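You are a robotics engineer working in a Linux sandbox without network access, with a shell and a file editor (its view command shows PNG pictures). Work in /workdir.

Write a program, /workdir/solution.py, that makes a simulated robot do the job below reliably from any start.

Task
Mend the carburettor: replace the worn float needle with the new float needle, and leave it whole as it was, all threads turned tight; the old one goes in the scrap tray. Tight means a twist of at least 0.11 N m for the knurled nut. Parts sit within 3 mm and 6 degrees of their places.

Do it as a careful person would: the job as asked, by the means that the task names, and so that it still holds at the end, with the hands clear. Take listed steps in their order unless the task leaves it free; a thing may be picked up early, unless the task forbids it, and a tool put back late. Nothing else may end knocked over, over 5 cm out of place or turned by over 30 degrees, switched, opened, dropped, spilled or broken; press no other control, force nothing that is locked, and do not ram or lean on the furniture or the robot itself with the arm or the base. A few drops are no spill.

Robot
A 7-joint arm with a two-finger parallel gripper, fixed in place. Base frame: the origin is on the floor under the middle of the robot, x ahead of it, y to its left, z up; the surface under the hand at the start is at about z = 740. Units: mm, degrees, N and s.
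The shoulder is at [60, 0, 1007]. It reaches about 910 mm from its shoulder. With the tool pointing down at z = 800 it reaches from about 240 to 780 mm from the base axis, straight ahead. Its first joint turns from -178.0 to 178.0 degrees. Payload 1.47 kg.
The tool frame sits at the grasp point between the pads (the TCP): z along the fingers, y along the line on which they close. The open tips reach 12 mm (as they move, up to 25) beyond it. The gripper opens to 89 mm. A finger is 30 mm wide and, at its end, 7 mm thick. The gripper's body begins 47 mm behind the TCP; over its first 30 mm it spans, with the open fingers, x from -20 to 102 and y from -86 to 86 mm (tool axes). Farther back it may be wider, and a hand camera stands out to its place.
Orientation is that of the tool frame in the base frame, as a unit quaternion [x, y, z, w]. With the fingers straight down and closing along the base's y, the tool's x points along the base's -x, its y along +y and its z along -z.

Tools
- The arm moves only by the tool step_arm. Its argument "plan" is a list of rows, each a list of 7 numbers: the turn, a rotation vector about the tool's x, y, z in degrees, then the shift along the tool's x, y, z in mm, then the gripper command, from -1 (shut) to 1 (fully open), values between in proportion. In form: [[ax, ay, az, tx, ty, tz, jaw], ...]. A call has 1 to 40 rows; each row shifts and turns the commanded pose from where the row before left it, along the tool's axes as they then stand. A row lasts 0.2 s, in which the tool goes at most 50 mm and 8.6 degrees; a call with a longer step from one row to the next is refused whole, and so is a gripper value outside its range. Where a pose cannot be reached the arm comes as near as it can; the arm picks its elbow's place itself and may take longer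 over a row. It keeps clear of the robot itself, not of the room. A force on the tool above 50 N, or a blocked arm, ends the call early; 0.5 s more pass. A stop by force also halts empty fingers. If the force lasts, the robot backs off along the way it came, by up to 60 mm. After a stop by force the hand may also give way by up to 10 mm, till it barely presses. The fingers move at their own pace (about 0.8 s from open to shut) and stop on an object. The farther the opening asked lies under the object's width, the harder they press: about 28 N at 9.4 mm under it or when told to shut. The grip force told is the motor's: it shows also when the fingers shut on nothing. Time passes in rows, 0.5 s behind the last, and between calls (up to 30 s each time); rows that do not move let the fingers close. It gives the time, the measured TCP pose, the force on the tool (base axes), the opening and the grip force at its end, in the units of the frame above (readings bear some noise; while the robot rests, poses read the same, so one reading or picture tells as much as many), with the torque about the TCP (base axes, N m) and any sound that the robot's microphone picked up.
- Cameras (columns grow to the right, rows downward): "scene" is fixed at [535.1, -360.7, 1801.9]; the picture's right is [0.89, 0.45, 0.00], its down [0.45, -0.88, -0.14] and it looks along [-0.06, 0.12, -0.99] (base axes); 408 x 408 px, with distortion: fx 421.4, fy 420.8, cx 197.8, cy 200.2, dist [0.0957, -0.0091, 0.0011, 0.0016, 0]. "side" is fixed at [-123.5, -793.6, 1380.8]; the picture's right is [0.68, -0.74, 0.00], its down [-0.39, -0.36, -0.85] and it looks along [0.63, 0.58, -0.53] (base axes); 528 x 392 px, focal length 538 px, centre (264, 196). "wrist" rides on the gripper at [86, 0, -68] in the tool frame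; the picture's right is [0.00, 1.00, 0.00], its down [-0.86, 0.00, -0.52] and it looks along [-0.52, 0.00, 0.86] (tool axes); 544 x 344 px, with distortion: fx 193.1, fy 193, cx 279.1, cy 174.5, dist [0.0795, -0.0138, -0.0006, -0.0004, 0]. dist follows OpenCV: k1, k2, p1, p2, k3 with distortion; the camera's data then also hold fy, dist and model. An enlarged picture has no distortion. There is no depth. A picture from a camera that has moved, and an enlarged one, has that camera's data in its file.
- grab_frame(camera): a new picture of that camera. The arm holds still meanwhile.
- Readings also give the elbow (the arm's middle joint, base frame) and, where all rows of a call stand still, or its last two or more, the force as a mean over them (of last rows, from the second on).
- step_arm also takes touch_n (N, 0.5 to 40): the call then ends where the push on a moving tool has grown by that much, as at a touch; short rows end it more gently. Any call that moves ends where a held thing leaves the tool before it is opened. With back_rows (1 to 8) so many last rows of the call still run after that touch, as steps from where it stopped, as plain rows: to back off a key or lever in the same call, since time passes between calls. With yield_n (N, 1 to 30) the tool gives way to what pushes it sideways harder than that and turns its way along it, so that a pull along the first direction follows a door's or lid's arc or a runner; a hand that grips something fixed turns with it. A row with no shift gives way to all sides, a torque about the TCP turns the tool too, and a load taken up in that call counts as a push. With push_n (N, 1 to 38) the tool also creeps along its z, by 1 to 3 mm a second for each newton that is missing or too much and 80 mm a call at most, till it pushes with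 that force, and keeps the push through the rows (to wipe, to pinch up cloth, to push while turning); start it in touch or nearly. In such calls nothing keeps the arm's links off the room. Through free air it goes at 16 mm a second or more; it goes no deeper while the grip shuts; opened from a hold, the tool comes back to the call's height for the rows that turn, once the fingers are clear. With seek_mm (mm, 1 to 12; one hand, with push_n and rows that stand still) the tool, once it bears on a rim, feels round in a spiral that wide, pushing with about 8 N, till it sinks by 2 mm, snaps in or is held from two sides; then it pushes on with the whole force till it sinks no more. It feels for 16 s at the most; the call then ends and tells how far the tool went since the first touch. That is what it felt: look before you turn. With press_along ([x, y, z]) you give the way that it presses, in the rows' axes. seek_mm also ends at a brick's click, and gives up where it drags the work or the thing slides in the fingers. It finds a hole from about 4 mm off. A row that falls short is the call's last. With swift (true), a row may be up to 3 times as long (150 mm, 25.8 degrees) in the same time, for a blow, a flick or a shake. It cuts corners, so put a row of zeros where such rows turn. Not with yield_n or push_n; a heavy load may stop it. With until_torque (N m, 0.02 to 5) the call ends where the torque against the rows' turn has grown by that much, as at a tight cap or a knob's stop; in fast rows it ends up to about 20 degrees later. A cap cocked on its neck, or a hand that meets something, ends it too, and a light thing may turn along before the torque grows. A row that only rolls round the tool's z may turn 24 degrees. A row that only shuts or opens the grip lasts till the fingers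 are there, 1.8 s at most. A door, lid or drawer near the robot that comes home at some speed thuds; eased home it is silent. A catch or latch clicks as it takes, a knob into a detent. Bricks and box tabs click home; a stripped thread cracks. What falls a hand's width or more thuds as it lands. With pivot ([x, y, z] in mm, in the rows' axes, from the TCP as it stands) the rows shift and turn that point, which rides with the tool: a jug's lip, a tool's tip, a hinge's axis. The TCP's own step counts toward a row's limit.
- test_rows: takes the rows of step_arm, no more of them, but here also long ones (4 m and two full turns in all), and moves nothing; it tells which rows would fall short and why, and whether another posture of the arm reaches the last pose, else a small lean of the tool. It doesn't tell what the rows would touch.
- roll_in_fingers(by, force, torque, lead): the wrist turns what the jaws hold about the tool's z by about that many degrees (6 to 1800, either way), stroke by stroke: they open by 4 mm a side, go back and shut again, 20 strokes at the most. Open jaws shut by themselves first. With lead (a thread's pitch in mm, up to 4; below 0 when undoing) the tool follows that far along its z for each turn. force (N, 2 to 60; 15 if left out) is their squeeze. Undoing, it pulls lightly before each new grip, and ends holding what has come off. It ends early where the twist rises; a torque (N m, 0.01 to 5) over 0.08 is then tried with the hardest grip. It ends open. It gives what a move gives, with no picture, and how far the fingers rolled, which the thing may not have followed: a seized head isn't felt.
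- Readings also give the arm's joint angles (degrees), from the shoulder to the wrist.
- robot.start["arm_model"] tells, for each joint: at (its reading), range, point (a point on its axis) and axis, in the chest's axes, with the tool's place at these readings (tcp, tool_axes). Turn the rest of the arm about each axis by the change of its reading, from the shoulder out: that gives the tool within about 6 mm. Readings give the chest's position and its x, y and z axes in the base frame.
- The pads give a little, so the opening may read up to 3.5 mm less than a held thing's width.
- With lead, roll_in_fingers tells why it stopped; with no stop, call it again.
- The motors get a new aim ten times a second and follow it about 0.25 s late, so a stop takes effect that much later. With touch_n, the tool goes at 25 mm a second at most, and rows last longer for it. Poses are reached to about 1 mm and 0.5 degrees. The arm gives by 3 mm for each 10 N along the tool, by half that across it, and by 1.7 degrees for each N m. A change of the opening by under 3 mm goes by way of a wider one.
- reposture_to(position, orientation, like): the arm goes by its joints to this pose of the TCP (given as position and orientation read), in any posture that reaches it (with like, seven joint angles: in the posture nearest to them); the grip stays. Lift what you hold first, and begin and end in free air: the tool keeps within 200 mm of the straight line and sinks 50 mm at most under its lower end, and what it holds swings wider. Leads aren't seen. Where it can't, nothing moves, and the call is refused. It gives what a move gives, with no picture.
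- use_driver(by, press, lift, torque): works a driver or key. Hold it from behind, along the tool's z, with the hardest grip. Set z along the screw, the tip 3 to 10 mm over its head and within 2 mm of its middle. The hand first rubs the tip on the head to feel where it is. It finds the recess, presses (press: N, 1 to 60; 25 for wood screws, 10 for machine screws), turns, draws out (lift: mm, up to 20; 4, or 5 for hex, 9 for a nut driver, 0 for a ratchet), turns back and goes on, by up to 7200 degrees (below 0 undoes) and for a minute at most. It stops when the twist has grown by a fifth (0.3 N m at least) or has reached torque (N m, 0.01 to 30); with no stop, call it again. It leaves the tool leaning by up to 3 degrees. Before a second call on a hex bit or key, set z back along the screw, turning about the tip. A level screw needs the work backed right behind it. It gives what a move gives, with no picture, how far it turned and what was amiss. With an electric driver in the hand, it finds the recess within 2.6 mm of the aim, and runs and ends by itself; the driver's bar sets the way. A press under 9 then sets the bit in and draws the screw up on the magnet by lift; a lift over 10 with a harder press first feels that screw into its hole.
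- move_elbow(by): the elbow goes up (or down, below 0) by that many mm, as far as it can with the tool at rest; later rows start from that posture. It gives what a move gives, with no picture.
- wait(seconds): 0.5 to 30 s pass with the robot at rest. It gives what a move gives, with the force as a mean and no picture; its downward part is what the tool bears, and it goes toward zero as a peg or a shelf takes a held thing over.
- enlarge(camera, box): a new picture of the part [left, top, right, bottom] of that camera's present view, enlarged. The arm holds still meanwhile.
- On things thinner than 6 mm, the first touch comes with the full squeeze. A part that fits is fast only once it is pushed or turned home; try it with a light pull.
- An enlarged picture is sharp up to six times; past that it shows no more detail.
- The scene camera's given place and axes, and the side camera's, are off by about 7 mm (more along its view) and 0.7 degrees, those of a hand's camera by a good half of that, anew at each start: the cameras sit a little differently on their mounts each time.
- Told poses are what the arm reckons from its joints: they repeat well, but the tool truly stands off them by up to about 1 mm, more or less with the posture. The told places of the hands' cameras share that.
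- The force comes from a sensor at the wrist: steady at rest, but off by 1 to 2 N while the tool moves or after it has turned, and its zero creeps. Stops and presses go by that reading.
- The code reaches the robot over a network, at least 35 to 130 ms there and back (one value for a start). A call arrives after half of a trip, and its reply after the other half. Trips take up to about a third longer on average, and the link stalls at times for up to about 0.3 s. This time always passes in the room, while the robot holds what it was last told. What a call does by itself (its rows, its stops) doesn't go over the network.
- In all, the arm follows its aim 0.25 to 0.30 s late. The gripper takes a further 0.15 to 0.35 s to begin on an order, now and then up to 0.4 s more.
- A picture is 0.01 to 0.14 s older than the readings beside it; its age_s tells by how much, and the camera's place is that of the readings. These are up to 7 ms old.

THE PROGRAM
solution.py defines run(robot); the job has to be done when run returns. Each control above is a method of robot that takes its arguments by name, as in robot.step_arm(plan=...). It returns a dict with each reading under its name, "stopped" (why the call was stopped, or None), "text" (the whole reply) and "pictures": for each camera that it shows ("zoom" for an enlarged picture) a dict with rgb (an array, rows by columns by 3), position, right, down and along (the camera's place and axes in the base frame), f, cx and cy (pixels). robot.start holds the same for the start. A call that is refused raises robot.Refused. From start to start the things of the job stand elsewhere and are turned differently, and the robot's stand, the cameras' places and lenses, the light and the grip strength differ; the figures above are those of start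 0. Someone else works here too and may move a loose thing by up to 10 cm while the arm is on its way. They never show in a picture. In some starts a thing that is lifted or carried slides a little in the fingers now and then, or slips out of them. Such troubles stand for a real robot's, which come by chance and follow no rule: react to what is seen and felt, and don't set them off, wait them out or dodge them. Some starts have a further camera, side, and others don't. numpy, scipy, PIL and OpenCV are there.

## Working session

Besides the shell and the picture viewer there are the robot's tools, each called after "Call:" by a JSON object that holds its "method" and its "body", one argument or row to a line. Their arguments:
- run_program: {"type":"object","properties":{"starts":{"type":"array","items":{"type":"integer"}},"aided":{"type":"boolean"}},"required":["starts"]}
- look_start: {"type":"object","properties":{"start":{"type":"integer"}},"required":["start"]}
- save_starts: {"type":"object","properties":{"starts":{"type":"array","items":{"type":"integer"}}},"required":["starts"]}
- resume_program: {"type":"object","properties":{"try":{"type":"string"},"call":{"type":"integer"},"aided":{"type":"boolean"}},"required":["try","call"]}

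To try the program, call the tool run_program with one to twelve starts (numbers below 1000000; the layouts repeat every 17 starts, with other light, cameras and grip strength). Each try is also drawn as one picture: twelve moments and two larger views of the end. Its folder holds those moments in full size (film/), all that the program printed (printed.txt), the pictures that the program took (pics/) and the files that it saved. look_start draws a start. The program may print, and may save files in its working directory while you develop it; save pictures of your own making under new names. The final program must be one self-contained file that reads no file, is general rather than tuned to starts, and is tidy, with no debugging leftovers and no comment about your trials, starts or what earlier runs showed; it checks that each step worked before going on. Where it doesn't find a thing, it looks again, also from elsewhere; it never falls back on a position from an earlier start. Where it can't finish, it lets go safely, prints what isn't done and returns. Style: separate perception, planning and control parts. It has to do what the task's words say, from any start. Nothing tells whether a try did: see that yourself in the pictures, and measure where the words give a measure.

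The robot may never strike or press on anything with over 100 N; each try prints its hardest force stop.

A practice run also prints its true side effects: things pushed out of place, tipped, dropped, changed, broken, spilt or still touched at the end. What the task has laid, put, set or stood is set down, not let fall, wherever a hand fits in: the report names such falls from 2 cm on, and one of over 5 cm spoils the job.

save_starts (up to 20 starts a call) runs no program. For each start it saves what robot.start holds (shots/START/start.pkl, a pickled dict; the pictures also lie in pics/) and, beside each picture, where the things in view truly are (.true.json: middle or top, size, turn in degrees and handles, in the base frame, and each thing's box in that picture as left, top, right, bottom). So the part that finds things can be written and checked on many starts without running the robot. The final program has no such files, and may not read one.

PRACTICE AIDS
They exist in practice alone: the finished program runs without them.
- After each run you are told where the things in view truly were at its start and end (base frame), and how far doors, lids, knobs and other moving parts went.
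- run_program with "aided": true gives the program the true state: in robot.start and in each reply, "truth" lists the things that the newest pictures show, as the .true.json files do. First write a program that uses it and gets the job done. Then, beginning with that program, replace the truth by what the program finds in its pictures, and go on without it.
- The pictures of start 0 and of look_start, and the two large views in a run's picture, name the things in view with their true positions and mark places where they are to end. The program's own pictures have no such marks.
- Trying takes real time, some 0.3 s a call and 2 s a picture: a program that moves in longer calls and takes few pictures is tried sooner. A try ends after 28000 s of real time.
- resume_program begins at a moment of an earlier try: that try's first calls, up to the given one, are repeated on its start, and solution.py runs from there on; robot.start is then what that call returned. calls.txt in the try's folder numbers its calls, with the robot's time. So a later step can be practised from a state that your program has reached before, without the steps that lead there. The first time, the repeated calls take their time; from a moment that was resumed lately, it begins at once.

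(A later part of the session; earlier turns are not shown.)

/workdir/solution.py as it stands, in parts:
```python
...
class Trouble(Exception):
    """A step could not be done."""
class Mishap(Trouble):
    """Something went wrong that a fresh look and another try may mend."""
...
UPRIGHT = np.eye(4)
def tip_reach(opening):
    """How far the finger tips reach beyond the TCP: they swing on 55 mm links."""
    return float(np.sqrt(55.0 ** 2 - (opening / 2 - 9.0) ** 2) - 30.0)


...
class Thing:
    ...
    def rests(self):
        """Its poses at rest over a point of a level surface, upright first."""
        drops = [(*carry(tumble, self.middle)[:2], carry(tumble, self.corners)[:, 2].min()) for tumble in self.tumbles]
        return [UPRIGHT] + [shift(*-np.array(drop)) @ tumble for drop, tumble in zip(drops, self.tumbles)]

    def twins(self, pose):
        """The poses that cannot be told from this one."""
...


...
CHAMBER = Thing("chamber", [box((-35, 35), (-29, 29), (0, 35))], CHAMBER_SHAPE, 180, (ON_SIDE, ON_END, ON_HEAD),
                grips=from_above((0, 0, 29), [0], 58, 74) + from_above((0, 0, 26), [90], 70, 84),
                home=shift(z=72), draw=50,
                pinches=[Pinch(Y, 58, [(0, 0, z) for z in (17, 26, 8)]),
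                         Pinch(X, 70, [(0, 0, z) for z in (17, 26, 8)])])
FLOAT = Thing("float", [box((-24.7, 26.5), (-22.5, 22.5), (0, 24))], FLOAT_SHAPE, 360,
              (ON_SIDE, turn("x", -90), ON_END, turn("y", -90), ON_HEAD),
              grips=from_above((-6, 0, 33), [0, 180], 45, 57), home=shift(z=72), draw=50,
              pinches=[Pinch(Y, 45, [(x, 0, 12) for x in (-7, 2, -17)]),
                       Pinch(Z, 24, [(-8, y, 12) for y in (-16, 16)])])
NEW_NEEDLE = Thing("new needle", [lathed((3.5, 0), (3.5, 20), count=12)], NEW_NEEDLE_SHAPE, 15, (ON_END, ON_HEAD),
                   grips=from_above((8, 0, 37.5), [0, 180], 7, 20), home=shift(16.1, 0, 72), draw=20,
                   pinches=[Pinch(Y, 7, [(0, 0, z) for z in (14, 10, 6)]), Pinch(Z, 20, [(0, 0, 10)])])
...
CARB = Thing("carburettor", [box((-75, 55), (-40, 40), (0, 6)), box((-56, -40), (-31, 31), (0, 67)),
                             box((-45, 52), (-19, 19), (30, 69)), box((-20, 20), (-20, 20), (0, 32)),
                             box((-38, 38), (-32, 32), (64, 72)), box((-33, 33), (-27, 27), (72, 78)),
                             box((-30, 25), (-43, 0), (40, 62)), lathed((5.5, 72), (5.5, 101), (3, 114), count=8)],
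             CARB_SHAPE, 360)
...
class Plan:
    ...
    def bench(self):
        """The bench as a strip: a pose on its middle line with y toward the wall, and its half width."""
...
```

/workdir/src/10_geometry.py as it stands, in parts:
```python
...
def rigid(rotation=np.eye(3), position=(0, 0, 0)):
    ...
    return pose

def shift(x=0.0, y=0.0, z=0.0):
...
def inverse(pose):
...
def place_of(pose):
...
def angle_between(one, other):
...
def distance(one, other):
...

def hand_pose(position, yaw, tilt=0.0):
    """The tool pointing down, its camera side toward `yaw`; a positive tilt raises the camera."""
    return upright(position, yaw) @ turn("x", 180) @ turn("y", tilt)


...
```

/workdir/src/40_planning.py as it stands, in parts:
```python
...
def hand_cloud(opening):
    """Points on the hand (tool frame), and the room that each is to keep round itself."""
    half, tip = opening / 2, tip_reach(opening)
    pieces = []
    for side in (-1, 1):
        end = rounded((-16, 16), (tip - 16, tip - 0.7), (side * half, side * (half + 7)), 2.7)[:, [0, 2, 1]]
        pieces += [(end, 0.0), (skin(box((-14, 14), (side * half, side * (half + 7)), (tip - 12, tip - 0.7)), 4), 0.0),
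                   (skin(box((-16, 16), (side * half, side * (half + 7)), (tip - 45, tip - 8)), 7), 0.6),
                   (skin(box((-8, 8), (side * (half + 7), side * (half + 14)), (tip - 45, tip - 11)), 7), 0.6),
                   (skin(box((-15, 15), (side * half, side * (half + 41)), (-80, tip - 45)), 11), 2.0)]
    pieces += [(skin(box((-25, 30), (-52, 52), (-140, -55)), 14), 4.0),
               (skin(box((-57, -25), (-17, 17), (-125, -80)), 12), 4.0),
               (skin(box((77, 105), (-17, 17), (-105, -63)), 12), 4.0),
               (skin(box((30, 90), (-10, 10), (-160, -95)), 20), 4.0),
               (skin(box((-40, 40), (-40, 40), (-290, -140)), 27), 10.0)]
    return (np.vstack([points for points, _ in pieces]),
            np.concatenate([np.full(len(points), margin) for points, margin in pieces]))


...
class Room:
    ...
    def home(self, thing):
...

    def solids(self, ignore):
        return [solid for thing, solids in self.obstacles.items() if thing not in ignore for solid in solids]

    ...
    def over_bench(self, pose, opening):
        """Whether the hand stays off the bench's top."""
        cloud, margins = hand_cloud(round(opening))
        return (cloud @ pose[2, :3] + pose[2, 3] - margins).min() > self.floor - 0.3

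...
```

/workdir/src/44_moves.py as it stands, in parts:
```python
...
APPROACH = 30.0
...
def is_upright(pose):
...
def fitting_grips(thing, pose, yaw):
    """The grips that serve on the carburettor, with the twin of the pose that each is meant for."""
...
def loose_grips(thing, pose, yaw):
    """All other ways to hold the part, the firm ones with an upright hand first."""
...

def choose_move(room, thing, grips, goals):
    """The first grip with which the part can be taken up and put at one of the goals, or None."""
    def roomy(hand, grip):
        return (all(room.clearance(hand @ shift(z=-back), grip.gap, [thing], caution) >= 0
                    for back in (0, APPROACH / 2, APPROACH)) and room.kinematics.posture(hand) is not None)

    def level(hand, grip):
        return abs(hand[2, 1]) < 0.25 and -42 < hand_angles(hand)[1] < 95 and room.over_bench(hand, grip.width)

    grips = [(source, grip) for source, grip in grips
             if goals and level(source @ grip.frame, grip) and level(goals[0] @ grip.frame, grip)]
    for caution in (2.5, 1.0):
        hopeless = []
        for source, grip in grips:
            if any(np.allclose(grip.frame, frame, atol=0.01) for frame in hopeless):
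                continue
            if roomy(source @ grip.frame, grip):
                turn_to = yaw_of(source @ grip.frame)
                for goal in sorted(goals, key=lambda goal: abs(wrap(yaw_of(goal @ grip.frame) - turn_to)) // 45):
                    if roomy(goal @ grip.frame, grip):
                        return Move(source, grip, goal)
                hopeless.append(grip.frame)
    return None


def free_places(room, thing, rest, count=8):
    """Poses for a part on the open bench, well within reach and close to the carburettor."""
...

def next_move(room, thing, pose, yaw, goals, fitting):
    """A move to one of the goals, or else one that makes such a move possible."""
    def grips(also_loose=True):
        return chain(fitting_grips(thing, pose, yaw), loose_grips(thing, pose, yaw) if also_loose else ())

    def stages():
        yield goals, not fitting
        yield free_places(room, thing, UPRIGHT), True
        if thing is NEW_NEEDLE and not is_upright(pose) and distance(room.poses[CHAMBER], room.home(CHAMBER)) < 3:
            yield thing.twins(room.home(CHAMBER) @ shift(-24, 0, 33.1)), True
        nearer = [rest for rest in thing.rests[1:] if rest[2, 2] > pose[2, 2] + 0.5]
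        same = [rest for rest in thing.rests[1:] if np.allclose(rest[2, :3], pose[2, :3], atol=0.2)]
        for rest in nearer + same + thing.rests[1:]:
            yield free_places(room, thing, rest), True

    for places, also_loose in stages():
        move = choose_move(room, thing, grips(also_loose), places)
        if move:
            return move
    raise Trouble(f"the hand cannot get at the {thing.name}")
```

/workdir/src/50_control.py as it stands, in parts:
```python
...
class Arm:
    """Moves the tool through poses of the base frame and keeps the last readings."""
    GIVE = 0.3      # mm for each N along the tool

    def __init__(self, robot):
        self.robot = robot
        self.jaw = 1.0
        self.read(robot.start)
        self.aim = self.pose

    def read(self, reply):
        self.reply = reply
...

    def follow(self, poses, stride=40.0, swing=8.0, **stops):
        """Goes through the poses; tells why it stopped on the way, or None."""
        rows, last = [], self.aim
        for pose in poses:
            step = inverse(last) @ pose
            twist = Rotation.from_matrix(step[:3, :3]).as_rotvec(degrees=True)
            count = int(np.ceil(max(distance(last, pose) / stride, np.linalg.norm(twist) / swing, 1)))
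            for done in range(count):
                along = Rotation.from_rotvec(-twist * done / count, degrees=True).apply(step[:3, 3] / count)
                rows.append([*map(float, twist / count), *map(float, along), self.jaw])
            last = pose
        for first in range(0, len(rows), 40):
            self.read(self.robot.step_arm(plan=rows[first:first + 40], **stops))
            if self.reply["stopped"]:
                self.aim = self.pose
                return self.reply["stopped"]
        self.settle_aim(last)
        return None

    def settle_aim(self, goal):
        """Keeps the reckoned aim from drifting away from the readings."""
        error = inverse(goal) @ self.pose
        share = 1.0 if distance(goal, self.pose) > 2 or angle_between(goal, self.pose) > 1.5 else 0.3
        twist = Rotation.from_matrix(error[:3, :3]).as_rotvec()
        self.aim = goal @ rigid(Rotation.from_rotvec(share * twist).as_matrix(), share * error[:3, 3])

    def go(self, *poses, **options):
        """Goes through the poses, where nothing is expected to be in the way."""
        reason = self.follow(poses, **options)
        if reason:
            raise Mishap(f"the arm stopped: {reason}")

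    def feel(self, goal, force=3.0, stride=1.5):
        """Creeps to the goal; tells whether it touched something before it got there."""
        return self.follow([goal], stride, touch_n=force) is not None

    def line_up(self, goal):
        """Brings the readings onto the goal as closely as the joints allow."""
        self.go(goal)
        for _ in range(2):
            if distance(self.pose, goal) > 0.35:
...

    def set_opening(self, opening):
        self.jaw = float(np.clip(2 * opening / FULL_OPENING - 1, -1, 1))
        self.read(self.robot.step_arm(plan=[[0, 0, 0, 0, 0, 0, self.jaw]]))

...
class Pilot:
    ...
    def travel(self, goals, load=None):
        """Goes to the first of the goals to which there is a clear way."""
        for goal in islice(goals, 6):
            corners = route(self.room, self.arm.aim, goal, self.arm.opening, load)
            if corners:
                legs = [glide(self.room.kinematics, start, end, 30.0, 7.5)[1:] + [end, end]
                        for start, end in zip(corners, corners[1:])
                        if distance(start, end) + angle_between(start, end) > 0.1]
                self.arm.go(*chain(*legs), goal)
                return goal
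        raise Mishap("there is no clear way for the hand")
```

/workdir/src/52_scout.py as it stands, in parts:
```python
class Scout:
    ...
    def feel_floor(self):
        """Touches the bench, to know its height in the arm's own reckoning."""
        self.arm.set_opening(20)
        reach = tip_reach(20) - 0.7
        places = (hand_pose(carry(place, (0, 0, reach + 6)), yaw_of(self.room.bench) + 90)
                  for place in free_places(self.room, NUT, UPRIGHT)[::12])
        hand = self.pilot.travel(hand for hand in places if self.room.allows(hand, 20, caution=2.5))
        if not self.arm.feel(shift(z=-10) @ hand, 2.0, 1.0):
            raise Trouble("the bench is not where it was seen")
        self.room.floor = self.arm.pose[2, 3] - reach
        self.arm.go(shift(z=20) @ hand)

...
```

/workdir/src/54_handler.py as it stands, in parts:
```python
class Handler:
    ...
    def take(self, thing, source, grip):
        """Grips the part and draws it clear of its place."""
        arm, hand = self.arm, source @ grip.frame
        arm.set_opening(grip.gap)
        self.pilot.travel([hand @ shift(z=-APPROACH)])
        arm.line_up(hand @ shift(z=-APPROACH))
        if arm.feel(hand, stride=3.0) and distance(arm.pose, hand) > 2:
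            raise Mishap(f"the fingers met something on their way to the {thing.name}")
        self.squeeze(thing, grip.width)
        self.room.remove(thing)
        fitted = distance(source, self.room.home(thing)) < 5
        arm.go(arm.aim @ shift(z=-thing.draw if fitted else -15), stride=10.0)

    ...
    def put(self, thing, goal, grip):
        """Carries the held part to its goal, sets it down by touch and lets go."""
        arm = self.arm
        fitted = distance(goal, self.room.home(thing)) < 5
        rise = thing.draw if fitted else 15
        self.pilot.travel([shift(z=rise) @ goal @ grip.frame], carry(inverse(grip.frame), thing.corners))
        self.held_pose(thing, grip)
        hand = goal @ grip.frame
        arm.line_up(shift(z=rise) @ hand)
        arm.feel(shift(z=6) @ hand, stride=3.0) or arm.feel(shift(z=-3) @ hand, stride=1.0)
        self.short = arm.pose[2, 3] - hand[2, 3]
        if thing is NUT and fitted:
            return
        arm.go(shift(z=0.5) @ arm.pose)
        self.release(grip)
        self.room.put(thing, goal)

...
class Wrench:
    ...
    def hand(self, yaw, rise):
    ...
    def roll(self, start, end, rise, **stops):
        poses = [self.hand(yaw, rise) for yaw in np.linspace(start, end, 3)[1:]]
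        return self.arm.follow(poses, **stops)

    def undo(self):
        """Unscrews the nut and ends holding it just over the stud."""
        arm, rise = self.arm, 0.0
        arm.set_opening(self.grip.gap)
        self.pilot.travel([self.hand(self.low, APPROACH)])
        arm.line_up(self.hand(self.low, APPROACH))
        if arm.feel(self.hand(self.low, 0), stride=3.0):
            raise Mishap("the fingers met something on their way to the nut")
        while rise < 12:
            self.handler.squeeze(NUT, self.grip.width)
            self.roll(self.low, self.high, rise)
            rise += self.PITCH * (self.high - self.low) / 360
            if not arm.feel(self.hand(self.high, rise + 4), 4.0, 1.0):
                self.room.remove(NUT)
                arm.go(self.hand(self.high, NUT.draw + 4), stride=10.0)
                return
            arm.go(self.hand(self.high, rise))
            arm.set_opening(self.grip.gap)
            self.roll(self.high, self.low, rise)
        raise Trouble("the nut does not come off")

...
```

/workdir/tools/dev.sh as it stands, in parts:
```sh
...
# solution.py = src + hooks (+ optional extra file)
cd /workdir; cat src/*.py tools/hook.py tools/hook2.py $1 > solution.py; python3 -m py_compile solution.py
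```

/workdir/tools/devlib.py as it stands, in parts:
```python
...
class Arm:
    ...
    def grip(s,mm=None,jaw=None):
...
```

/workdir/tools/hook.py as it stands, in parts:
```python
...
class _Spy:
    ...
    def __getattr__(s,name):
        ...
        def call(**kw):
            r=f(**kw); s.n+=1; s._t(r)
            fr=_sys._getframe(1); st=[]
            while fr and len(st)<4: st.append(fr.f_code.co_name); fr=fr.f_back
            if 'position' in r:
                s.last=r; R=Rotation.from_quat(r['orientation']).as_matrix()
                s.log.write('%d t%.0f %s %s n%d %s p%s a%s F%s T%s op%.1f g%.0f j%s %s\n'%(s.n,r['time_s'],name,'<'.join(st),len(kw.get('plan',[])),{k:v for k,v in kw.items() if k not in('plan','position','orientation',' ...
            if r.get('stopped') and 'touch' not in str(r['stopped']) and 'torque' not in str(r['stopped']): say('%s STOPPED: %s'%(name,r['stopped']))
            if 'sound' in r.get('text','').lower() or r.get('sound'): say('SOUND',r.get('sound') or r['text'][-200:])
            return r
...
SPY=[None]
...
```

```bash
cd /workdir && sed -n '28,80p' runs/017_start2/log.txt | cut -c1-220; cat runs/017_start3/printed.txt | grep -v STOPPED | head -40; wc -l solution.py; python3 tools/pk.py v/a.png 3 1 runs/017_start2/d*inspect*.pkl runs/017_start2/d*held*.pkl runs/017_start3/d*held*.pkl
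```

```text
40 t71 step_arm follow<go<travel<put n12 {} p[430.1  65.2 780.7] a[-0.1 -0. ] F[-0.4  0.1  0. ] T[0.0, -0.06, 0.0] op6.8 g28 j[ 2.7 10.2] 
   # held_pose new needle 0.82 shift [-0.6 -0.   1.5] rot [ 0.   1.5 -0. ] err [-1.5  0.3 -0.9]
42 t72 step_arm follow<go<line_up<put n1 {} p[430.2  65.2 780.8] a[-0.1 -0. ] F[-0.4  0.2  0.1] T[-0.03, -0.07, 0.0] op6.8 g27 j[ 2.7 10.2] 
43 t73 step_arm follow<go<line_up<put n1 {} p[431.7  66.1 779.7] a[-0.1 -0. ] F[-0.5  0.2  0.1] T[-0.03, -0.08, 0.0] op6.8 g28 j[ 2.7 10.4] 
44 t74 step_arm follow<go<line_up<put n1 {} p[430.1  65.3 780.5] a[ 0.5 -0.1] F[-0.3  0.4  0.3] T[-0.05, -0.05, -0.01] op6.8 g27 j[ 2.6 10.8] 
45 t75 step_arm follow<feel<put<g n4 {'touch_n': 3.0} p[430.3  65.1 771.1] a[-0.1 -0.1] F[ 0.1 -0.1  0.1] T[0.0, 0.02, 0.01] op6.8 g28 j[ 2.7 10.4] 
46 t77 step_arm follow<feel<put<g n9 {'touch_n': 3.0} p[430.8  65.4 765.2] a[-0.1 -0. ] F[ 0.  -0.2  0.2] T[0.03, 0.03, 0.0] op6.8 g28 j[ 2.6 10.5] stopped in row 8: the force on the tool changed by as much as was asked;
   # step_arm STOPPED: stopped in row 8: the force on the tool changed by as much as was asked; the commanded pose now lies on the row's line, as far along as the tool got
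47 t78 step_arm follow<go<put<g n1 {} p[430.9  65.4 765.2] a[-0.1 -0. ] F[ 0.1 -0.1 -0.1] T[0.02, 0.03, 0.0] op6.8 g28 j[ 2.6 10.5] 
48 t79 step_arm set_opening<release<put<g n1 {} p[430.1  65.6 765.2] a[-0.1 -0. ] F[ 0.2 -0.1 -0.1] T[0.02, 0.02, 0.0] op18.6 g0 j[ 2.6 10.6] 
49 t81 step_arm follow<go<release<put n3 {} p[430.5  65.6 795.7] a[-0.1  0.1] F[ 0.4  0.1 -0.4] T[-0.01, 0.05, 0.0] op18.6 g0 j[ 2.8 10.1] 
   # put new needle [-150.   -20.     4.7] y-90 up0.00 yaw 90 tilt 0 short -0.2
50 t83 step_arm follow<go<travel<look n9 {} p[393.2  68.8 830.7] a[-0.1 -0. ] F[ 0.5 -0.3 -0.1] T[0.04, 0.08, 0.01] op18.6 g0 j[ 3.7 10.8] 
   # recognise new needle 0.73 [-149.9  -20.4    4.7] y-90 up0.00 err [0.4 0.6 1.3]
52 t85 step_arm set_opening<take<g<carry_out n1 {} p[393.2  68.8 830.7] a[-0.1 -0. ] F[ 0.4 -0.2 -0.2] T[0.03, 0.06, 0.0] op18.6 g0 j[ 3.7 10.8] 
53 t88 step_arm follow<go<travel<take n9 {} p[429.9  65.9 795.5] a[ 0.5 -0.2] F[ 0.1  0.2 -0.5] T[-0.03, 0.01, 0.0] op18.6 g0 j[ 3.2 10.6] 
54 t88 step_arm follow<go<line_up<take n1 {} p[430.   65.9 795.7] a[ 0.5 -0.1] F[ 0.2  0.1 -0.5] T[-0.01, 0.03, 0.01] op18.6 g0 j[ 3.2 10.6] 
55 t89 step_arm follow<go<line_up<take n1 {} p[430.9  64.5 794.4] a[-0.1 -0. ] F[ 0.   0.1 -0.2] T[-0.01, 0.0, 0.0] op18.6 g0 j[ 3. 10.] 
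56 t90 step_arm follow<go<line_up<take n1 {} p[430.   66.1 796.1] a[-0.1 -0. ] F[ 0.2 -0.1 -0.6] T[0.01, 0.02, 0.0] op18.6 g0 j[ 3.2 10.2] 
57 t93 step_arm follow<feel<take<g n11 {'touch_n': 3.0} p[430.4  66.3 766.6] a[-0.1 -0. ] F[-0.3  0.2  0.4] T[-0.03, -0.04, 0.01] op18.6 g0 j[ 3.  10.7] 
58 t95 step_arm set_opening<squeeze<take<g n1 {} p[432.2  66.7 770.4] a[-0.1  0.1] F[-0.7  0.2  7.4] T[-0.03, 0.02, 0.0] op0.0 g22 j[ 3.1 10.6] 
   # RAISE in take Mishap('the fingers have not closed on the new needle')
   # , in run
    Job(robot).do()
    ~~~~~~~~~~~~~^^
  File "solution.py", line 1316, in do
    self.ready_new_needle()
    ~~~~~~~~~~~~~~~~~~~~~^^
  File "solution.py", line 1300, in ready_new_needle
    self.handler.carry_out(NEW_NEEDLE, next_move(room, NEW_NEEDLE, pose, self.arm.yaw, [], True))
    ~~~~~~~~~~~~~~~~~~~~~~^^^^^^^^^^^^^^^^^^^^^^^^^^^^^^^^^^^^^^^^^^^^^^^^^^^^^^^^^^^^^^^^^^^^^^^
  File "solution.py", line 1226, in carry_out
    self.take(thing, move.source, move.grip)
    ~~~~~~~~~^^^^^^^^^^^^^^^^^^^^^^^^^^^^^^^
  File "solution.py", line 1391, in g
    try: r=f(*a,**k)
           ~^^^^^^^^
  File "solution.py", line 1191, in take
    self.squeeze(thing, grip.width)
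    ~~~~~~~~~~~~^^^^^^^^^^^^^^^^^^^
  File "solution.py", line 1181, in squeeze
    raise Mishap(f"the fingers have not closed on the {thing.name}")
<run_path>.Mishap: the fingers have not closed on the new needle

   # END cpu 19
[13 t18] calibrate 0.73 [ 90.1   4.4 -66.6]
[21 t18] spot new needle 0.83 [-205.4  132.6    0. ] y45 up1.00
[25 t37] feel_floor 740.91
[31 t50] measure_carburettor 0.57 err [0.2 0.1 0.7] z740.2
[33 t54] recognise new needle 0.66 [-207.   134.1    0.7] y44 up1.00 err [-0.4  0.2  0.9]
[115 t277] undo done
[117 t280] held_pose nut 0.66 shift [ 3.3 -0.   0.2] rot [-0. -4.  0.] err [ 0.3 -0.1 -0.5]
[125 t291] put nut [ -30.  -120.     0.7] y165 up1.00 yaw 165 tilt 0 short -1.5
[133 t304] take chamber yaw -180 tilt 0 op 58.0
[135 t308] held_pose chamber 0.34 shift [ 1.4 -0.   0.9] rot [-0.1 -2.3  0.2] err [-1.1  1.2  3.1]
[143 t318] put chamber [-165.   -75.     0.7] y165 up1.00 yaw 165 tilt 0 short 3.2
[151 t331] take float yaw -180 tilt 0 op 44.9
[153 t335] held_pose float 0.36 shift [ 0.3 -0.1  0.9] rot [ 0. -1. -0.] 
[161 t345] put float [ 135.  -105.     0.7] y-15 up1.00 yaw 165 tilt 0 short 0.2
[169 t361] take worn needle yaw 0 tilt 0 op 6.8
[171 t365] held_pose worn needle 0.50 shift [-0.1 -0.   0.4] rot [-0.  -0.8  0. ] err [0.2 0.1 0.7]
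[179 t375] put worn needle [-31.2 107.    3.8] y-42 up1.00 yaw -42 tilt 0 short 0.5
[183 t380] recognise new needle 0.66 [-206.6  133.8    0.7] y45 up1.00 err [-0.3 -0.2  0.9]
[189 t390] take new needle yaw -15 tilt 0 op 6.8
[191 t397] held_pose new needle 0.16 shift [-1.  0. -1.] rot [ 0.   0.6 -0. ] err [-0.4  1.3  1.2]
[199 t407] put new needle [16.1  0.  72. ] y0 up1.00 yaw 0 tilt 0 short 0.4
[203 t413] recognise float 0.63 [ 134.2 -104.7    0.6] y-15 up1.00 
[211 t426] take float yaw -15 tilt 0 op 45.1
[213 t429] held_pose float 0.56 shift [-0.3  0.1  1.4] rot [0.  0.2 0. ] 
[221 t442] put float [ 0.  0. 72.] y0 up1.00 yaw 0 tilt 0 short 0.4
[225 t448] recognise chamber 0.65 [-164.5  -74.8    0.2] y165 up1.00 err [ 0.  -0.6  1. ]
[233 t460] take chamber yaw -15 tilt 0 op 58.0
[235 t464] held_pose chamber 0.49 shift [-0.5 -0.   0.9] rot [-0.   0.7 -0. ] err [-0.6  0.4 -0.4]
[243 t476] put chamber [ 0.  0. 72.] y0 up1.00 yaw 0 tilt 0 short 0.7
[243 t476]  "solution.py", line 1422, in run
    try: _run(robot)
         ~~~~^^^^^^^
  File "solution.py", line 1337, in run
    Job(robot).do()
    ~~~~~~~~~~~~~^^
  File "solution.py", line 1329, in do
    self.fit(part)
    ~~~~~~~~^^^^^^
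  File "solution.py", line 1311, in fit
    self.scout.look(carry(room.home(thing), thing.middle)[None], thing.radius + 10, self.arm.yaw, [thing, CARB])
1424 solution.py
```

View /workdir/v/a.png

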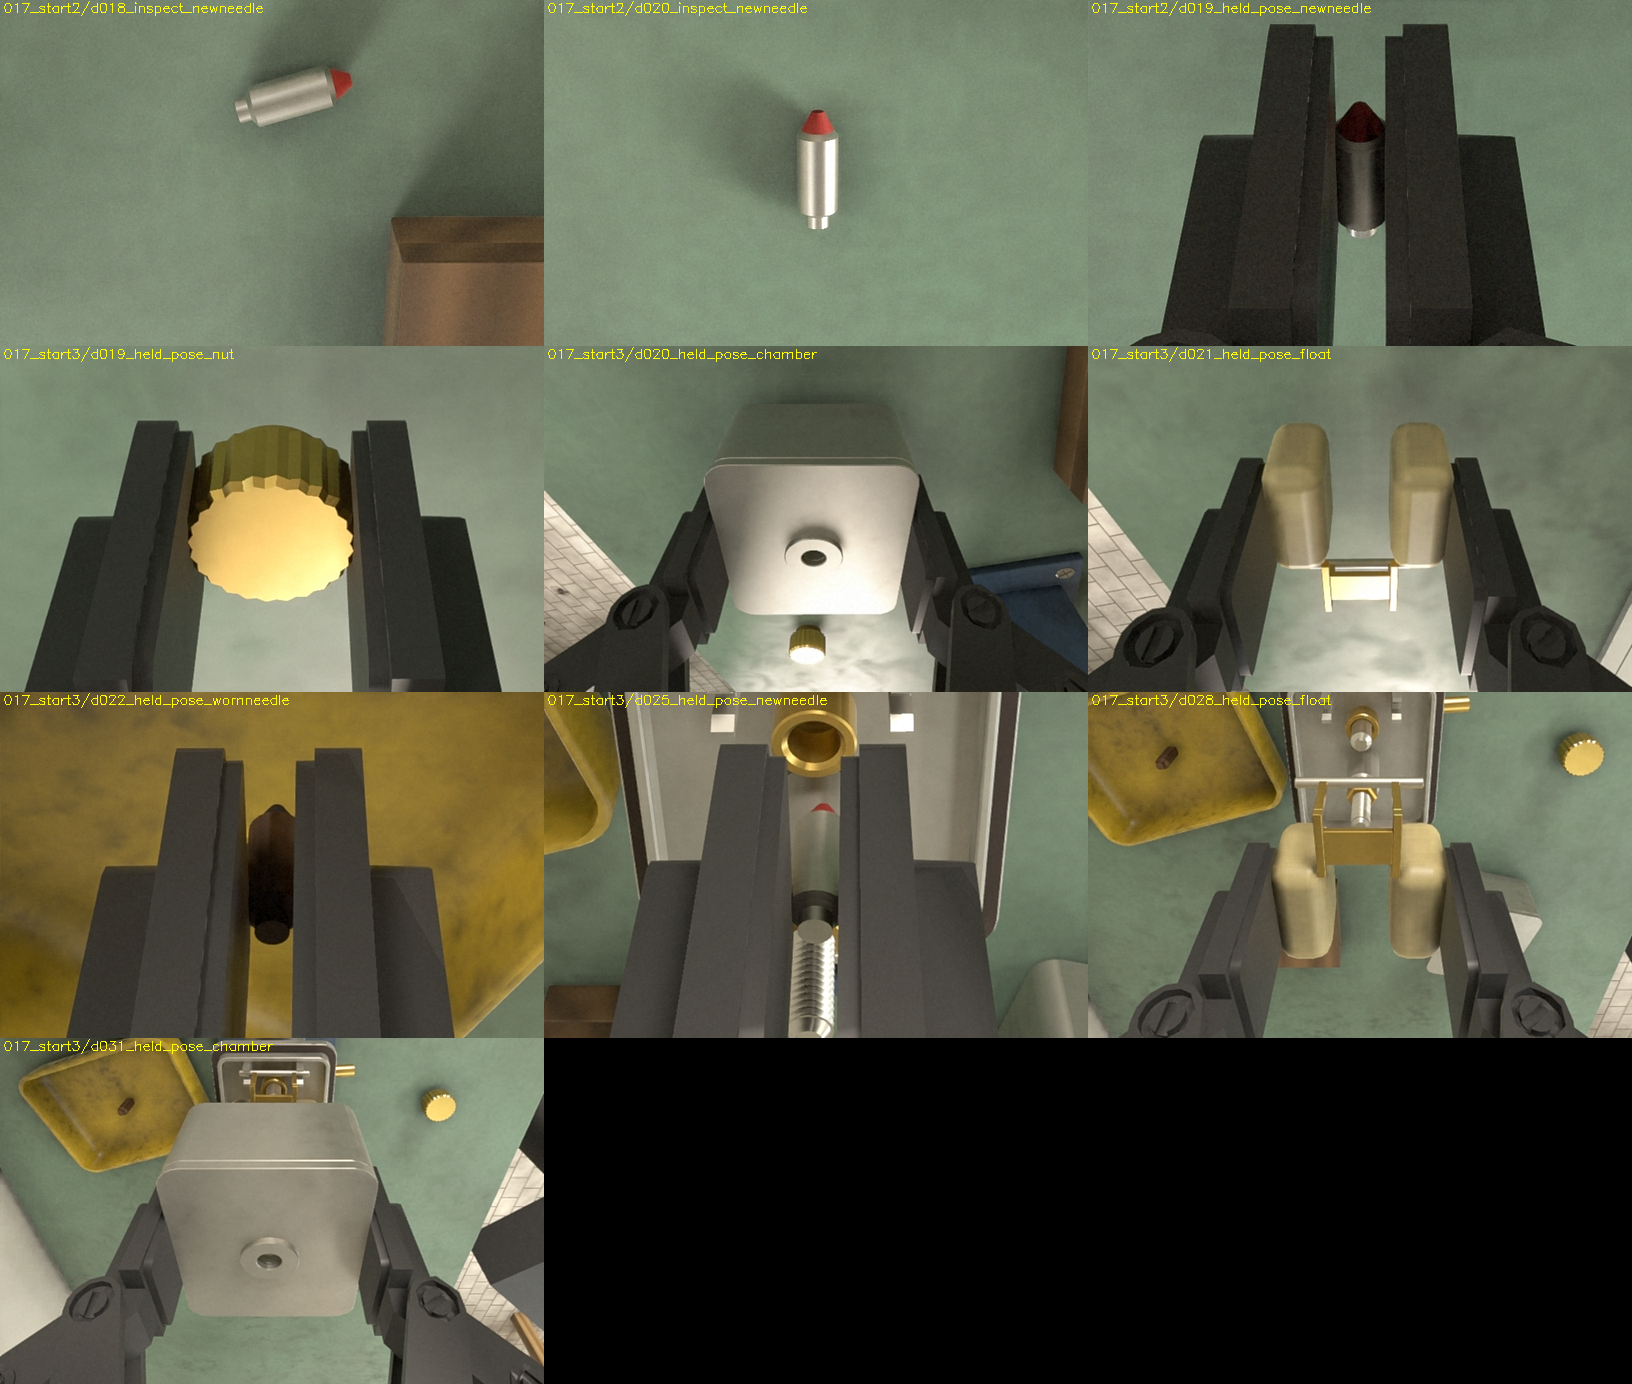

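```bash
cd /workdir && grep -E "undo" runs/017_start3/log.txt | cut -c1-200 | sed -n '1,22p;66,90p' | sed 's/step_arm //'
```

```text
34 t56 set_opening<undo<g<do n1 {} p[492.2 403.4 842.2] a[135.  -0.] F[0.  0.1 0.3] T[-0.06, 0.01, -0.02] op34.4 g0 j[ 24.3 -82. ] 
35 t64 follow<go<travel<undo n36 {} p[522.8 191.  904.3] a[-67.7   0. ] F[0.3 0.4 0.1] T[-0.07, 0.05, -0.01] op34.4 g0 j[-3.3 89.5] 
36 t65 follow<go<line_up<undo n1 {} p[522.9 191.  904.3] a[-67.6   0. ] F[0.  0.5 0.1] T[-0.08, 0.01, -0.01] op34.4 g0 j[-3.3 89.5] 
37 t66 follow<go<line_up<undo n1 {} p[524.1 190.6 904.4] a[-67.6   0. ] F[0.3 0.2 0.1] T[-0.04, 0.05, -0.01] op34.4 g0 j[-3.3 89.4] 
38 t67 follow<go<line_up<undo n1 {} p[522.9 191.8 904.3] a[-67.7  -0.1] F[-0.1 -0.1  0.7] T[0.01, -0.02, 0.0] op34.4 g0 j[-3.3 89.6] 
39 t70 follow<feel<undo<g n11 {'touch_n': 3.0} p[523.1 191.5 874.1] a[-67.7  -0.1] F[-0.1  0.3 -0.1] T[-0.04, -0.02, -0.01] op34.4 g0 j[-3.2 89.4] 
40 t71 set_opening<squeeze<undo<g n1 {} p[523.  191.5 874.3] a[-67.7  -0.1] F[-0.4 -0.2  0. ] T[0.02, 0.01, -0.01] op22.1 g28 j[-3.2 89.4] 
41 t77 follow<roll<undo<g n24 {} p[523.3 190.7 874.9] a[112.6  -0.2] F[ 0.2 -3.   0. ] T[-0.08, -0.05, -0.02] op22.1 g28 j[ 15.3 -86.9] 
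42 t78 follow<feel<undo<g n5 {'touch_n': 4.0} p[523.2 190.7 874.9] a[112.6  -0.2] F[ 0.1 -1.  -0.3] T[-0.04, -0.04, 0.02] op22.1 g28 j[ 15.4 -86.8] stopped in row 4: the force on the tool cha
43 t79 follow<go<undo<g n1 {} p[523.3 190.7 874.9] a[112.   -0.1] F[ 0.  -2.3 -0.2] T[-0.13, -0.2, -0.01] op22.1 g28 j[ 15.3 -86.6] 
44 t80 set_opening<undo<g<do n1 {} p[523.1 191.9 874.6] a[112.   -0.1] F[0.2 0.1 0.4] T[-0.01, 0.01, -0.01] op34.0 g0 j[ 15.4 -86.4] 
45 t86 follow<roll<undo<g n24 {} p[523.  192.3 874.1] a[-68.   -0.3] F[-0.1 -0.2  0.2] T[0.06, -0.01, 0.01] op34.0 g0 j[-2.  89.8] 
46 t87 set_opening<squeeze<undo<g n1 {} p[522.9 192.2 874.4] a[-67.8  -0.3] F[-0.6 -0.1  0.4] T[0.02, -0.03, 0.0] op22.1 g28 j[-2.  89.7] 
47 t93 follow<roll<undo<g n24 {} p[523.6 190.1 875.1] a[112.4  -0.1] F[ 0.1 -3.9  0.2] T[0.04, -0.04, -0.02] op22.1 g28 j[ 16.4 -86.5] 
48 t94 follow<feel<undo<g n5 {'touch_n': 4.0} p[523.6 190.1 875.1] a[112.4  -0.3] F[ 0.5 -2.5  0.3] T[-0.06, 0.02, 0.02] op22.1 g28 j[ 16.5 -86.5] stopped in row 4: the force on the tool chan
49 t95 follow<go<undo<g n1 {} p[523.7 189.9 875.1] a[112.4   0.2] F[ 1.1 -4.6  0.2] T[-0.09, 0.05, 0.0] op22.1 g28 j[ 16.5 -87. ] 
50 t97 set_opening<undo<g<do n1 {} p[523.7 189.9 875.1] a[112.6   0.2] F[ 0.3  0.  -0.3] T[-0.01, 0.05, 0.0] op34.0 g0 j[ 16.5 -87.1] 
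51 t102 follow<roll<undo<g n24 {} p[522.5 193.2 874.9] a[-67.8  -0.4] F[0.4 0.5 0.1] T[-0.05, 0.06, 0.01] op34.0 g0 j[-0.8 89.9] 
52 t104 set_opening<squeeze<undo<g n1 {} p[522.3 193.2 875. ] a[-67.7  -0.4] F[0.1 0.1 0.8] T[-0.02, 0.13, 0.01] op22.1 g28 j[-0.8 89.8] 
53 t109 follow<roll<undo<g n24 {} p[524.  188.9 875.3] a[112.4  -0.1] F[ 0.7 -2.4 -0.3] T[-0.08, 0.03, -0.01] op22.1 g28 j[ 17.3 -86.6] 
54 t111 follow<feel<undo<g n5 {'touch_n': 4.0} p[524.  189.  875.3] a[112.6  -0.3] F[ 0.8 -2.2  0.2] T[-0.15, 0.02, 0.01] op22.1 g27 j[ 17.3 -86.6] stopped in row 4: the force on the tool cha
55 t112 follow<go<undo<g n1 {} p[523.9 188.8 875.2] a[112.2   0.2] F[ 1.3 -6.6  0.9] T[-0.13, 0.06, 0.01] op22.1 g28 j[ 17.3 -86.8] 
99 t233 follow<roll<undo<g n24 {} p[522.  195.  877.8] a[-67.2  -0. ] F[ 0.  -0.2 -0.2] T[0.05, 0.01, 0.01] op34.0 g0 j[ 2.2 90.5] 
100 t234 set_opening<squeeze<undo<g n1 {} p[521.7 194.7 877.9] a[-67.2   0. ] F[-1.5 -2.2  0.6] T[0.05, 0.07, 0.0] op21.6 g28 j[ 2.2 90.6] 
101 t240 follow<roll<undo<g n24 {} p[524.5 187.6 878.2] a[111.9  -0.1] F[ 2.6 -5.5 -1.6] T[-0.16, -0.05, -0.02] op21.6 g28 j[ 19.3 -85.8] 
102 t241 follow<feel<undo<g n7 {'touch_n': 4.0} p[524.5 187.6 878.2] a[112.   -0.2] F[ 0. -1.  0.] T[0.01, -0.01, 0.02] op21.6 g28 j[ 19.4 -86. ] stopped in row 3: the force on the tool chang
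103 t242 follow<go<undo<g n1 {} p[524.4 187.6 878.2] a[112.   -0.1] F[ 4.4 -3.9 -3.8] T[-0.08, -0.02, -0.03] op21.6 g28 j[ 19.4 -86.2] 
104 t244 set_opening<undo<g<do n1 {} p[524.4 187.6 878.2] a[112.   -0.2] F[-0.5  0.1 -0.2] T[-0.01, -0.07, -0.01] op33.6 g0 j[ 19.4 -86.1] 
105 t249 follow<roll<undo<g n24 {} p[522.4 194.7 881.6] a[-67.2  -0.3] F[-0.2  0.  -0.6] T[0.03, -0.02, 0.02] op33.6 g0 j[ 2.5 90.2] 
106 t251 set_opening<squeeze<undo<g n1 {} p[521.7 194.4 880.1] a[-67.2  -0.3] F[ 1.2  0.3 -0.2] T[0.05, 0.01, 0.01] op21.6 g29 j[ 2.5 90.1] 
107 t257 follow<roll<undo<g n24 {} p[524.5 187.9 880.5] a[112.3  -0.6] F[ 1.7 -4.7 -0.3] T[-0.11, 0.06, 0.01] op21.6 g28 j[ 19.4 -85.7] 
108 t258 follow<feel<undo<g n6 {'touch_n': 4.0} p[524.5 187.8 880.5] a[112.2  -0.4] F[-0.7 -0.9 -0.1] T[-0.01, 0.0, 0.03] op21.6 g28 j[ 19.4 -86. ] stopped in row 5: the force on the tool cha
109 t259 follow<go<undo<g n1 {} p[524.4 187.8 880.5] a[112.2  -0.4] F[ 2.4 -4.6  0. ] T[-0.11, 0.03, -0.02] op21.6 g28 j[ 19.4 -86.1] 
110 t262 set_opening<undo<g<do n1 {} p[524.3 187.5 879.4] a[112.3  -0.1] F[-0.4  0.1  0.3] T[-0.01, -0.05, 0.0] op34.0 g0 j[ 19.5 -86.5] 
111 t267 follow<roll<undo<g n24 {} p[521.5 193.9 879.2] a[-67.4  -0.5] F[-0.1  0.   0.4] T[0.03, -0.01, 0.02] op34.0 g0 j[ 2.3 90.1] 
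112 t269 set_opening<squeeze<undo<g n1 {} p[521.6 194.4 879.4] a[-67.4  -0.5] F[-0.3 -0.8  0.5] T[0.13, -0.07, 0.04] op21.6 g28 j[ 2.3 90.2] 
113 t274 follow<roll<undo<g n24 {} p[524.8 187.9 879.6] a[112.2  -0.3] F[ 0.4 -5.3 -0.7] T[-0.03, -0.05, 0.01] op21.6 g28 j[ 19.5 -86.1] 
114 t276 follow<feel<undo<g n7 {'touch_n': 4.0} p[522.4 195.1 885.7] a[112.6   0.1] F[-0.3  0.4 -0.4] T[-0.07, -0.05, 0.0] op21.6 g28 j[ 20. -86.] 
115 t277 follow<go<undo<g n1 {} p[523.2 191.2 893.7] a[112.6   0.1] F[-0.4 -0.1 -0.5] T[0.01, -0.07, 0.0] op21.6 g28 j[ 19.9 -86.7] 
   # undo done
```

```bash
cd /workdir && python3 - <<'EOF'
def sub(p,a,b,n=1):
    p='/workdir/'+p; s=open(p).read(); assert a in s,(p,a[:60]); open(p,'w').write(s.replace(a,b))
sub('src/10_geometry.py','''def hand_pose(''','''def between(one, other, share):
    """The pose that lies this share of the way from one to the other."""
    step = inverse(one) @ other
    twist = Rotation.from_matrix(step[:3, :3]).as_rotvec()
    return one @ rigid(Rotation.from_rotvec(share * twist).as_matrix(), share * step[:3, 3])


def hand_pose(''')
s=open('/workdir/src/50_control.py').read()
a=s.index('    def follow('); b=s.index('    def set_opening')
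s=s[:a]+'''    def follow(self, poses, stride=40.0, swing=8.0, **stops):
        """Goes through the poses; tells why it stopped on the way, or None."""
        path = [self.aim]
        for pose in poses:
            last = path[-1]
            count = int(np.ceil(max(distance(last, pose) / stride, angle_between(last, pose) / swing, 1)))
            path += [between(last, pose, done / count) for done in range(1, count + 1)]
        steps = [inverse(one) @ other for one, other in zip(path, path[1:])]
        rows = [[*Rotation.from_matrix(step[:3, :3]).as_rotvec(degrees=True).tolist(), *step[:3, 3].tolist(), self.jaw]
                for step in steps]
        for first in range(0, len(rows), 40):
            self.read(self.robot.step_arm(plan=rows[first:first + 40], **stops))
            if self.reply["stopped"]:
                self.aim = self.pose
                return self.reply["stopped"]
        self.aim = path[-1]
        return None

    def go(self, *poses, **options):
        """Goes through the poses, where nothing is expected to be in the way."""
        reason = self.follow(poses, **options)
        if reason:
            raise Mishap(f"the arm stopped: {reason}")

    def settle(self):
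        """In free air: keeps the reckoned aim from drifting away from the readings."""
        astray = distance(self.aim, self.pose) > 2 or angle_between(self.aim, self.pose) > 1.5
        self.aim = between(self.aim, self.pose, 1.0 if astray else 0.1)

    def feel(self, goal, force=3.0, stride=1.5):
        """Creeps to the goal; tells whether it touched something before it got there."""
        start = self.aim
        reason = self.follow([goal], stride, touch_n=force)
        if reason and "as much as was asked" not in reason:
            raise Mishap(f"the arm stopped: {reason}")
        if reason:
            line = place_of(goal) - place_of(start)
            self.aim = between(start, goal, (place_of(self.pose) - place_of(start)) @ line / (line @ line + 1e-9))
        return bool(reason)

'''+s[b:]
s=s.replace('''                self.arm.go(*chain(*legs), goal)
''','''                self.arm.go(*chain(*legs), goal)
                self.arm.settle()
''').replace("    GIVE = 0.3      # mm for each N along the tool\n","")
open('/workdir/src/50_control.py','w').write(s)
sub('src/52_scout.py','reach = tip_reach(20) - 0.7','reach = tip_reach(20)')
sub('src/40_planning.py','tip - 0.7','tip')
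sub('src/40_planning.py','self.floor - 0.3','self.floor - 0.8')
sub('src/54_handler.py','''        arm.line_up(hand @ shift(z=-APPROACH))
        if arm.feel(hand, stride=3.0) and distance(arm.pose, hand) > 2:
            raise Mishap(f"the fingers met something on their way to the {thing.name}")
''','''        if self.room.over_bench(shift(z=-2) @ hand, grip.gap):
            arm.feel(hand, stride=3.0)
        elif not arm.feel(shift(z=3) @ hand, stride=3.0):
            arm.feel(shift(z=-3) @ hand, 2.0, 0.8)
        if distance(arm.pose, hand) > 2.5:
            raise Mishap(f"the fingers met something on their way to the {thing.name}")
''')
sub('src/54_handler.py','''        arm.line_up(shift(z=rise) @ hand)
''','')
sub('src/54_handler.py','''        arm.go(shift(z=0.5) @ arm.pose)
''','')
sub('src/54_handler.py','''        arm.line_up(self.hand(self.low, APPROACH))
''','')
sub('src/54_handler.py','''        poses = [self.hand(yaw, rise) for yaw in np.linspace(start, end, 3)[1:]]
        return self.arm.follow(poses, **stops)''','''        poses = [self.hand(yaw, rise) for yaw in np.linspace(start, end, 3)]
        return self.arm.follow(poses, swing=18.5, **stops)''')
sub('src/54_handler.py','''            arm.go(self.hand(self.high, rise))
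''','')
sub('src/60_job.py','[thing, CARB])','[thing, CARB, FLOAT, NEW_NEEDLE])')
s=open('/workdir/src/44_moves.py').read()
s=s.replace('def choose_move(room, thing, grips, goals):','def choose_move(room, thing, grips, goals, useful=lambda goal: True):')
s=s.replace("if roomy(goal @ grip.frame, grip):","if roomy(goal @ grip.frame, grip) and useful(goal):")
s=s[:s.index('def next_move')]+'''def next_move(room, thing, pose, yaw, goals=(), fitting=False):
    """A move to one of the goals, or else one that makes such a move possible."""
    def best(pose, places, also_loose=True, **options):
        grips = chain(fitting_grips(thing, pose, yaw), loose_grips(thing, pose, yaw) if also_loose else ())
        return choose_move(room, thing, grips, places, **options)

    def onward(pose):
        """A move that leaves the part nearer to standing upright on the bench."""
        stages = [free_places(room, thing, UPRIGHT)]
        if thing is NEW_NEEDLE and not is_upright(pose) and room.is_fitted(CHAMBER):
            stages.append(thing.twins(room.home(CHAMBER) @ shift(-24, 0, 33.1)))
        stages += [free_places(room, thing, rest) for rest in thing.rests[1:] if rest[2, 2] > pose[2, 2] + 0.5]
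        return next(filter(None, (best(pose, places) for places in stages)), None)

    def sideways():
        """A move to a place and a rest from which it can go onward."""
        for rest in sorted(thing.rests[1:], key=lambda rest: -rest[2, :3] @ pose[2, :3]):
            yield best(pose, free_places(room, thing, rest, 3), useful=onward)

    move = best(pose, goals, not fitting) or onward(pose) or next(filter(None, sideways()), None)
    if not move:
        raise Trouble(f"the hand cannot get at the {thing.name}")
    return move


'''
open('/workdir/src/44_moves.py','w').write(s)
sub('src/40_planning.py','''    def solids(self, ignore):''','''    def is_fitted(self, thing):
        return thing in self.poses and distance(self.poses[thing], self.home(thing)) < 4

    def solids(self, ignore):''')
sub('tools/hook.py',"and 'touch' not in str(r['stopped'])","and 'as was asked' not in str(r['stopped'])")
sub('tools/hook.py',"r.get('stopped') or '')); s.log.flush()","(r.get('stopped') or '').replace('the force on the tool changed by as much as was asked; the commanded pose now lies on the row\\'s line, as far along as the tool got','TOUCH'))); s.log.flush()")
open('/workdir/tools/hook2.py','a').write('''_st=Arm.settle
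def _settle(s):
    e=inverse(s.aim)@s.pose; SPY[0].log.write('   # aim error %s %s\\n'%(place_of(s.pose)-place_of(s.aim),Rotation.from_matrix(e[:3,:3]).as_rotvec(degrees=True))); _st(s)
Arm.settle=_settle
''')
EOF
tools/dev.sh; python3 tools/t16.py 2>&1 | grep -A4 -E "^(1|2|4|13) "
```

```text
(no output)
```

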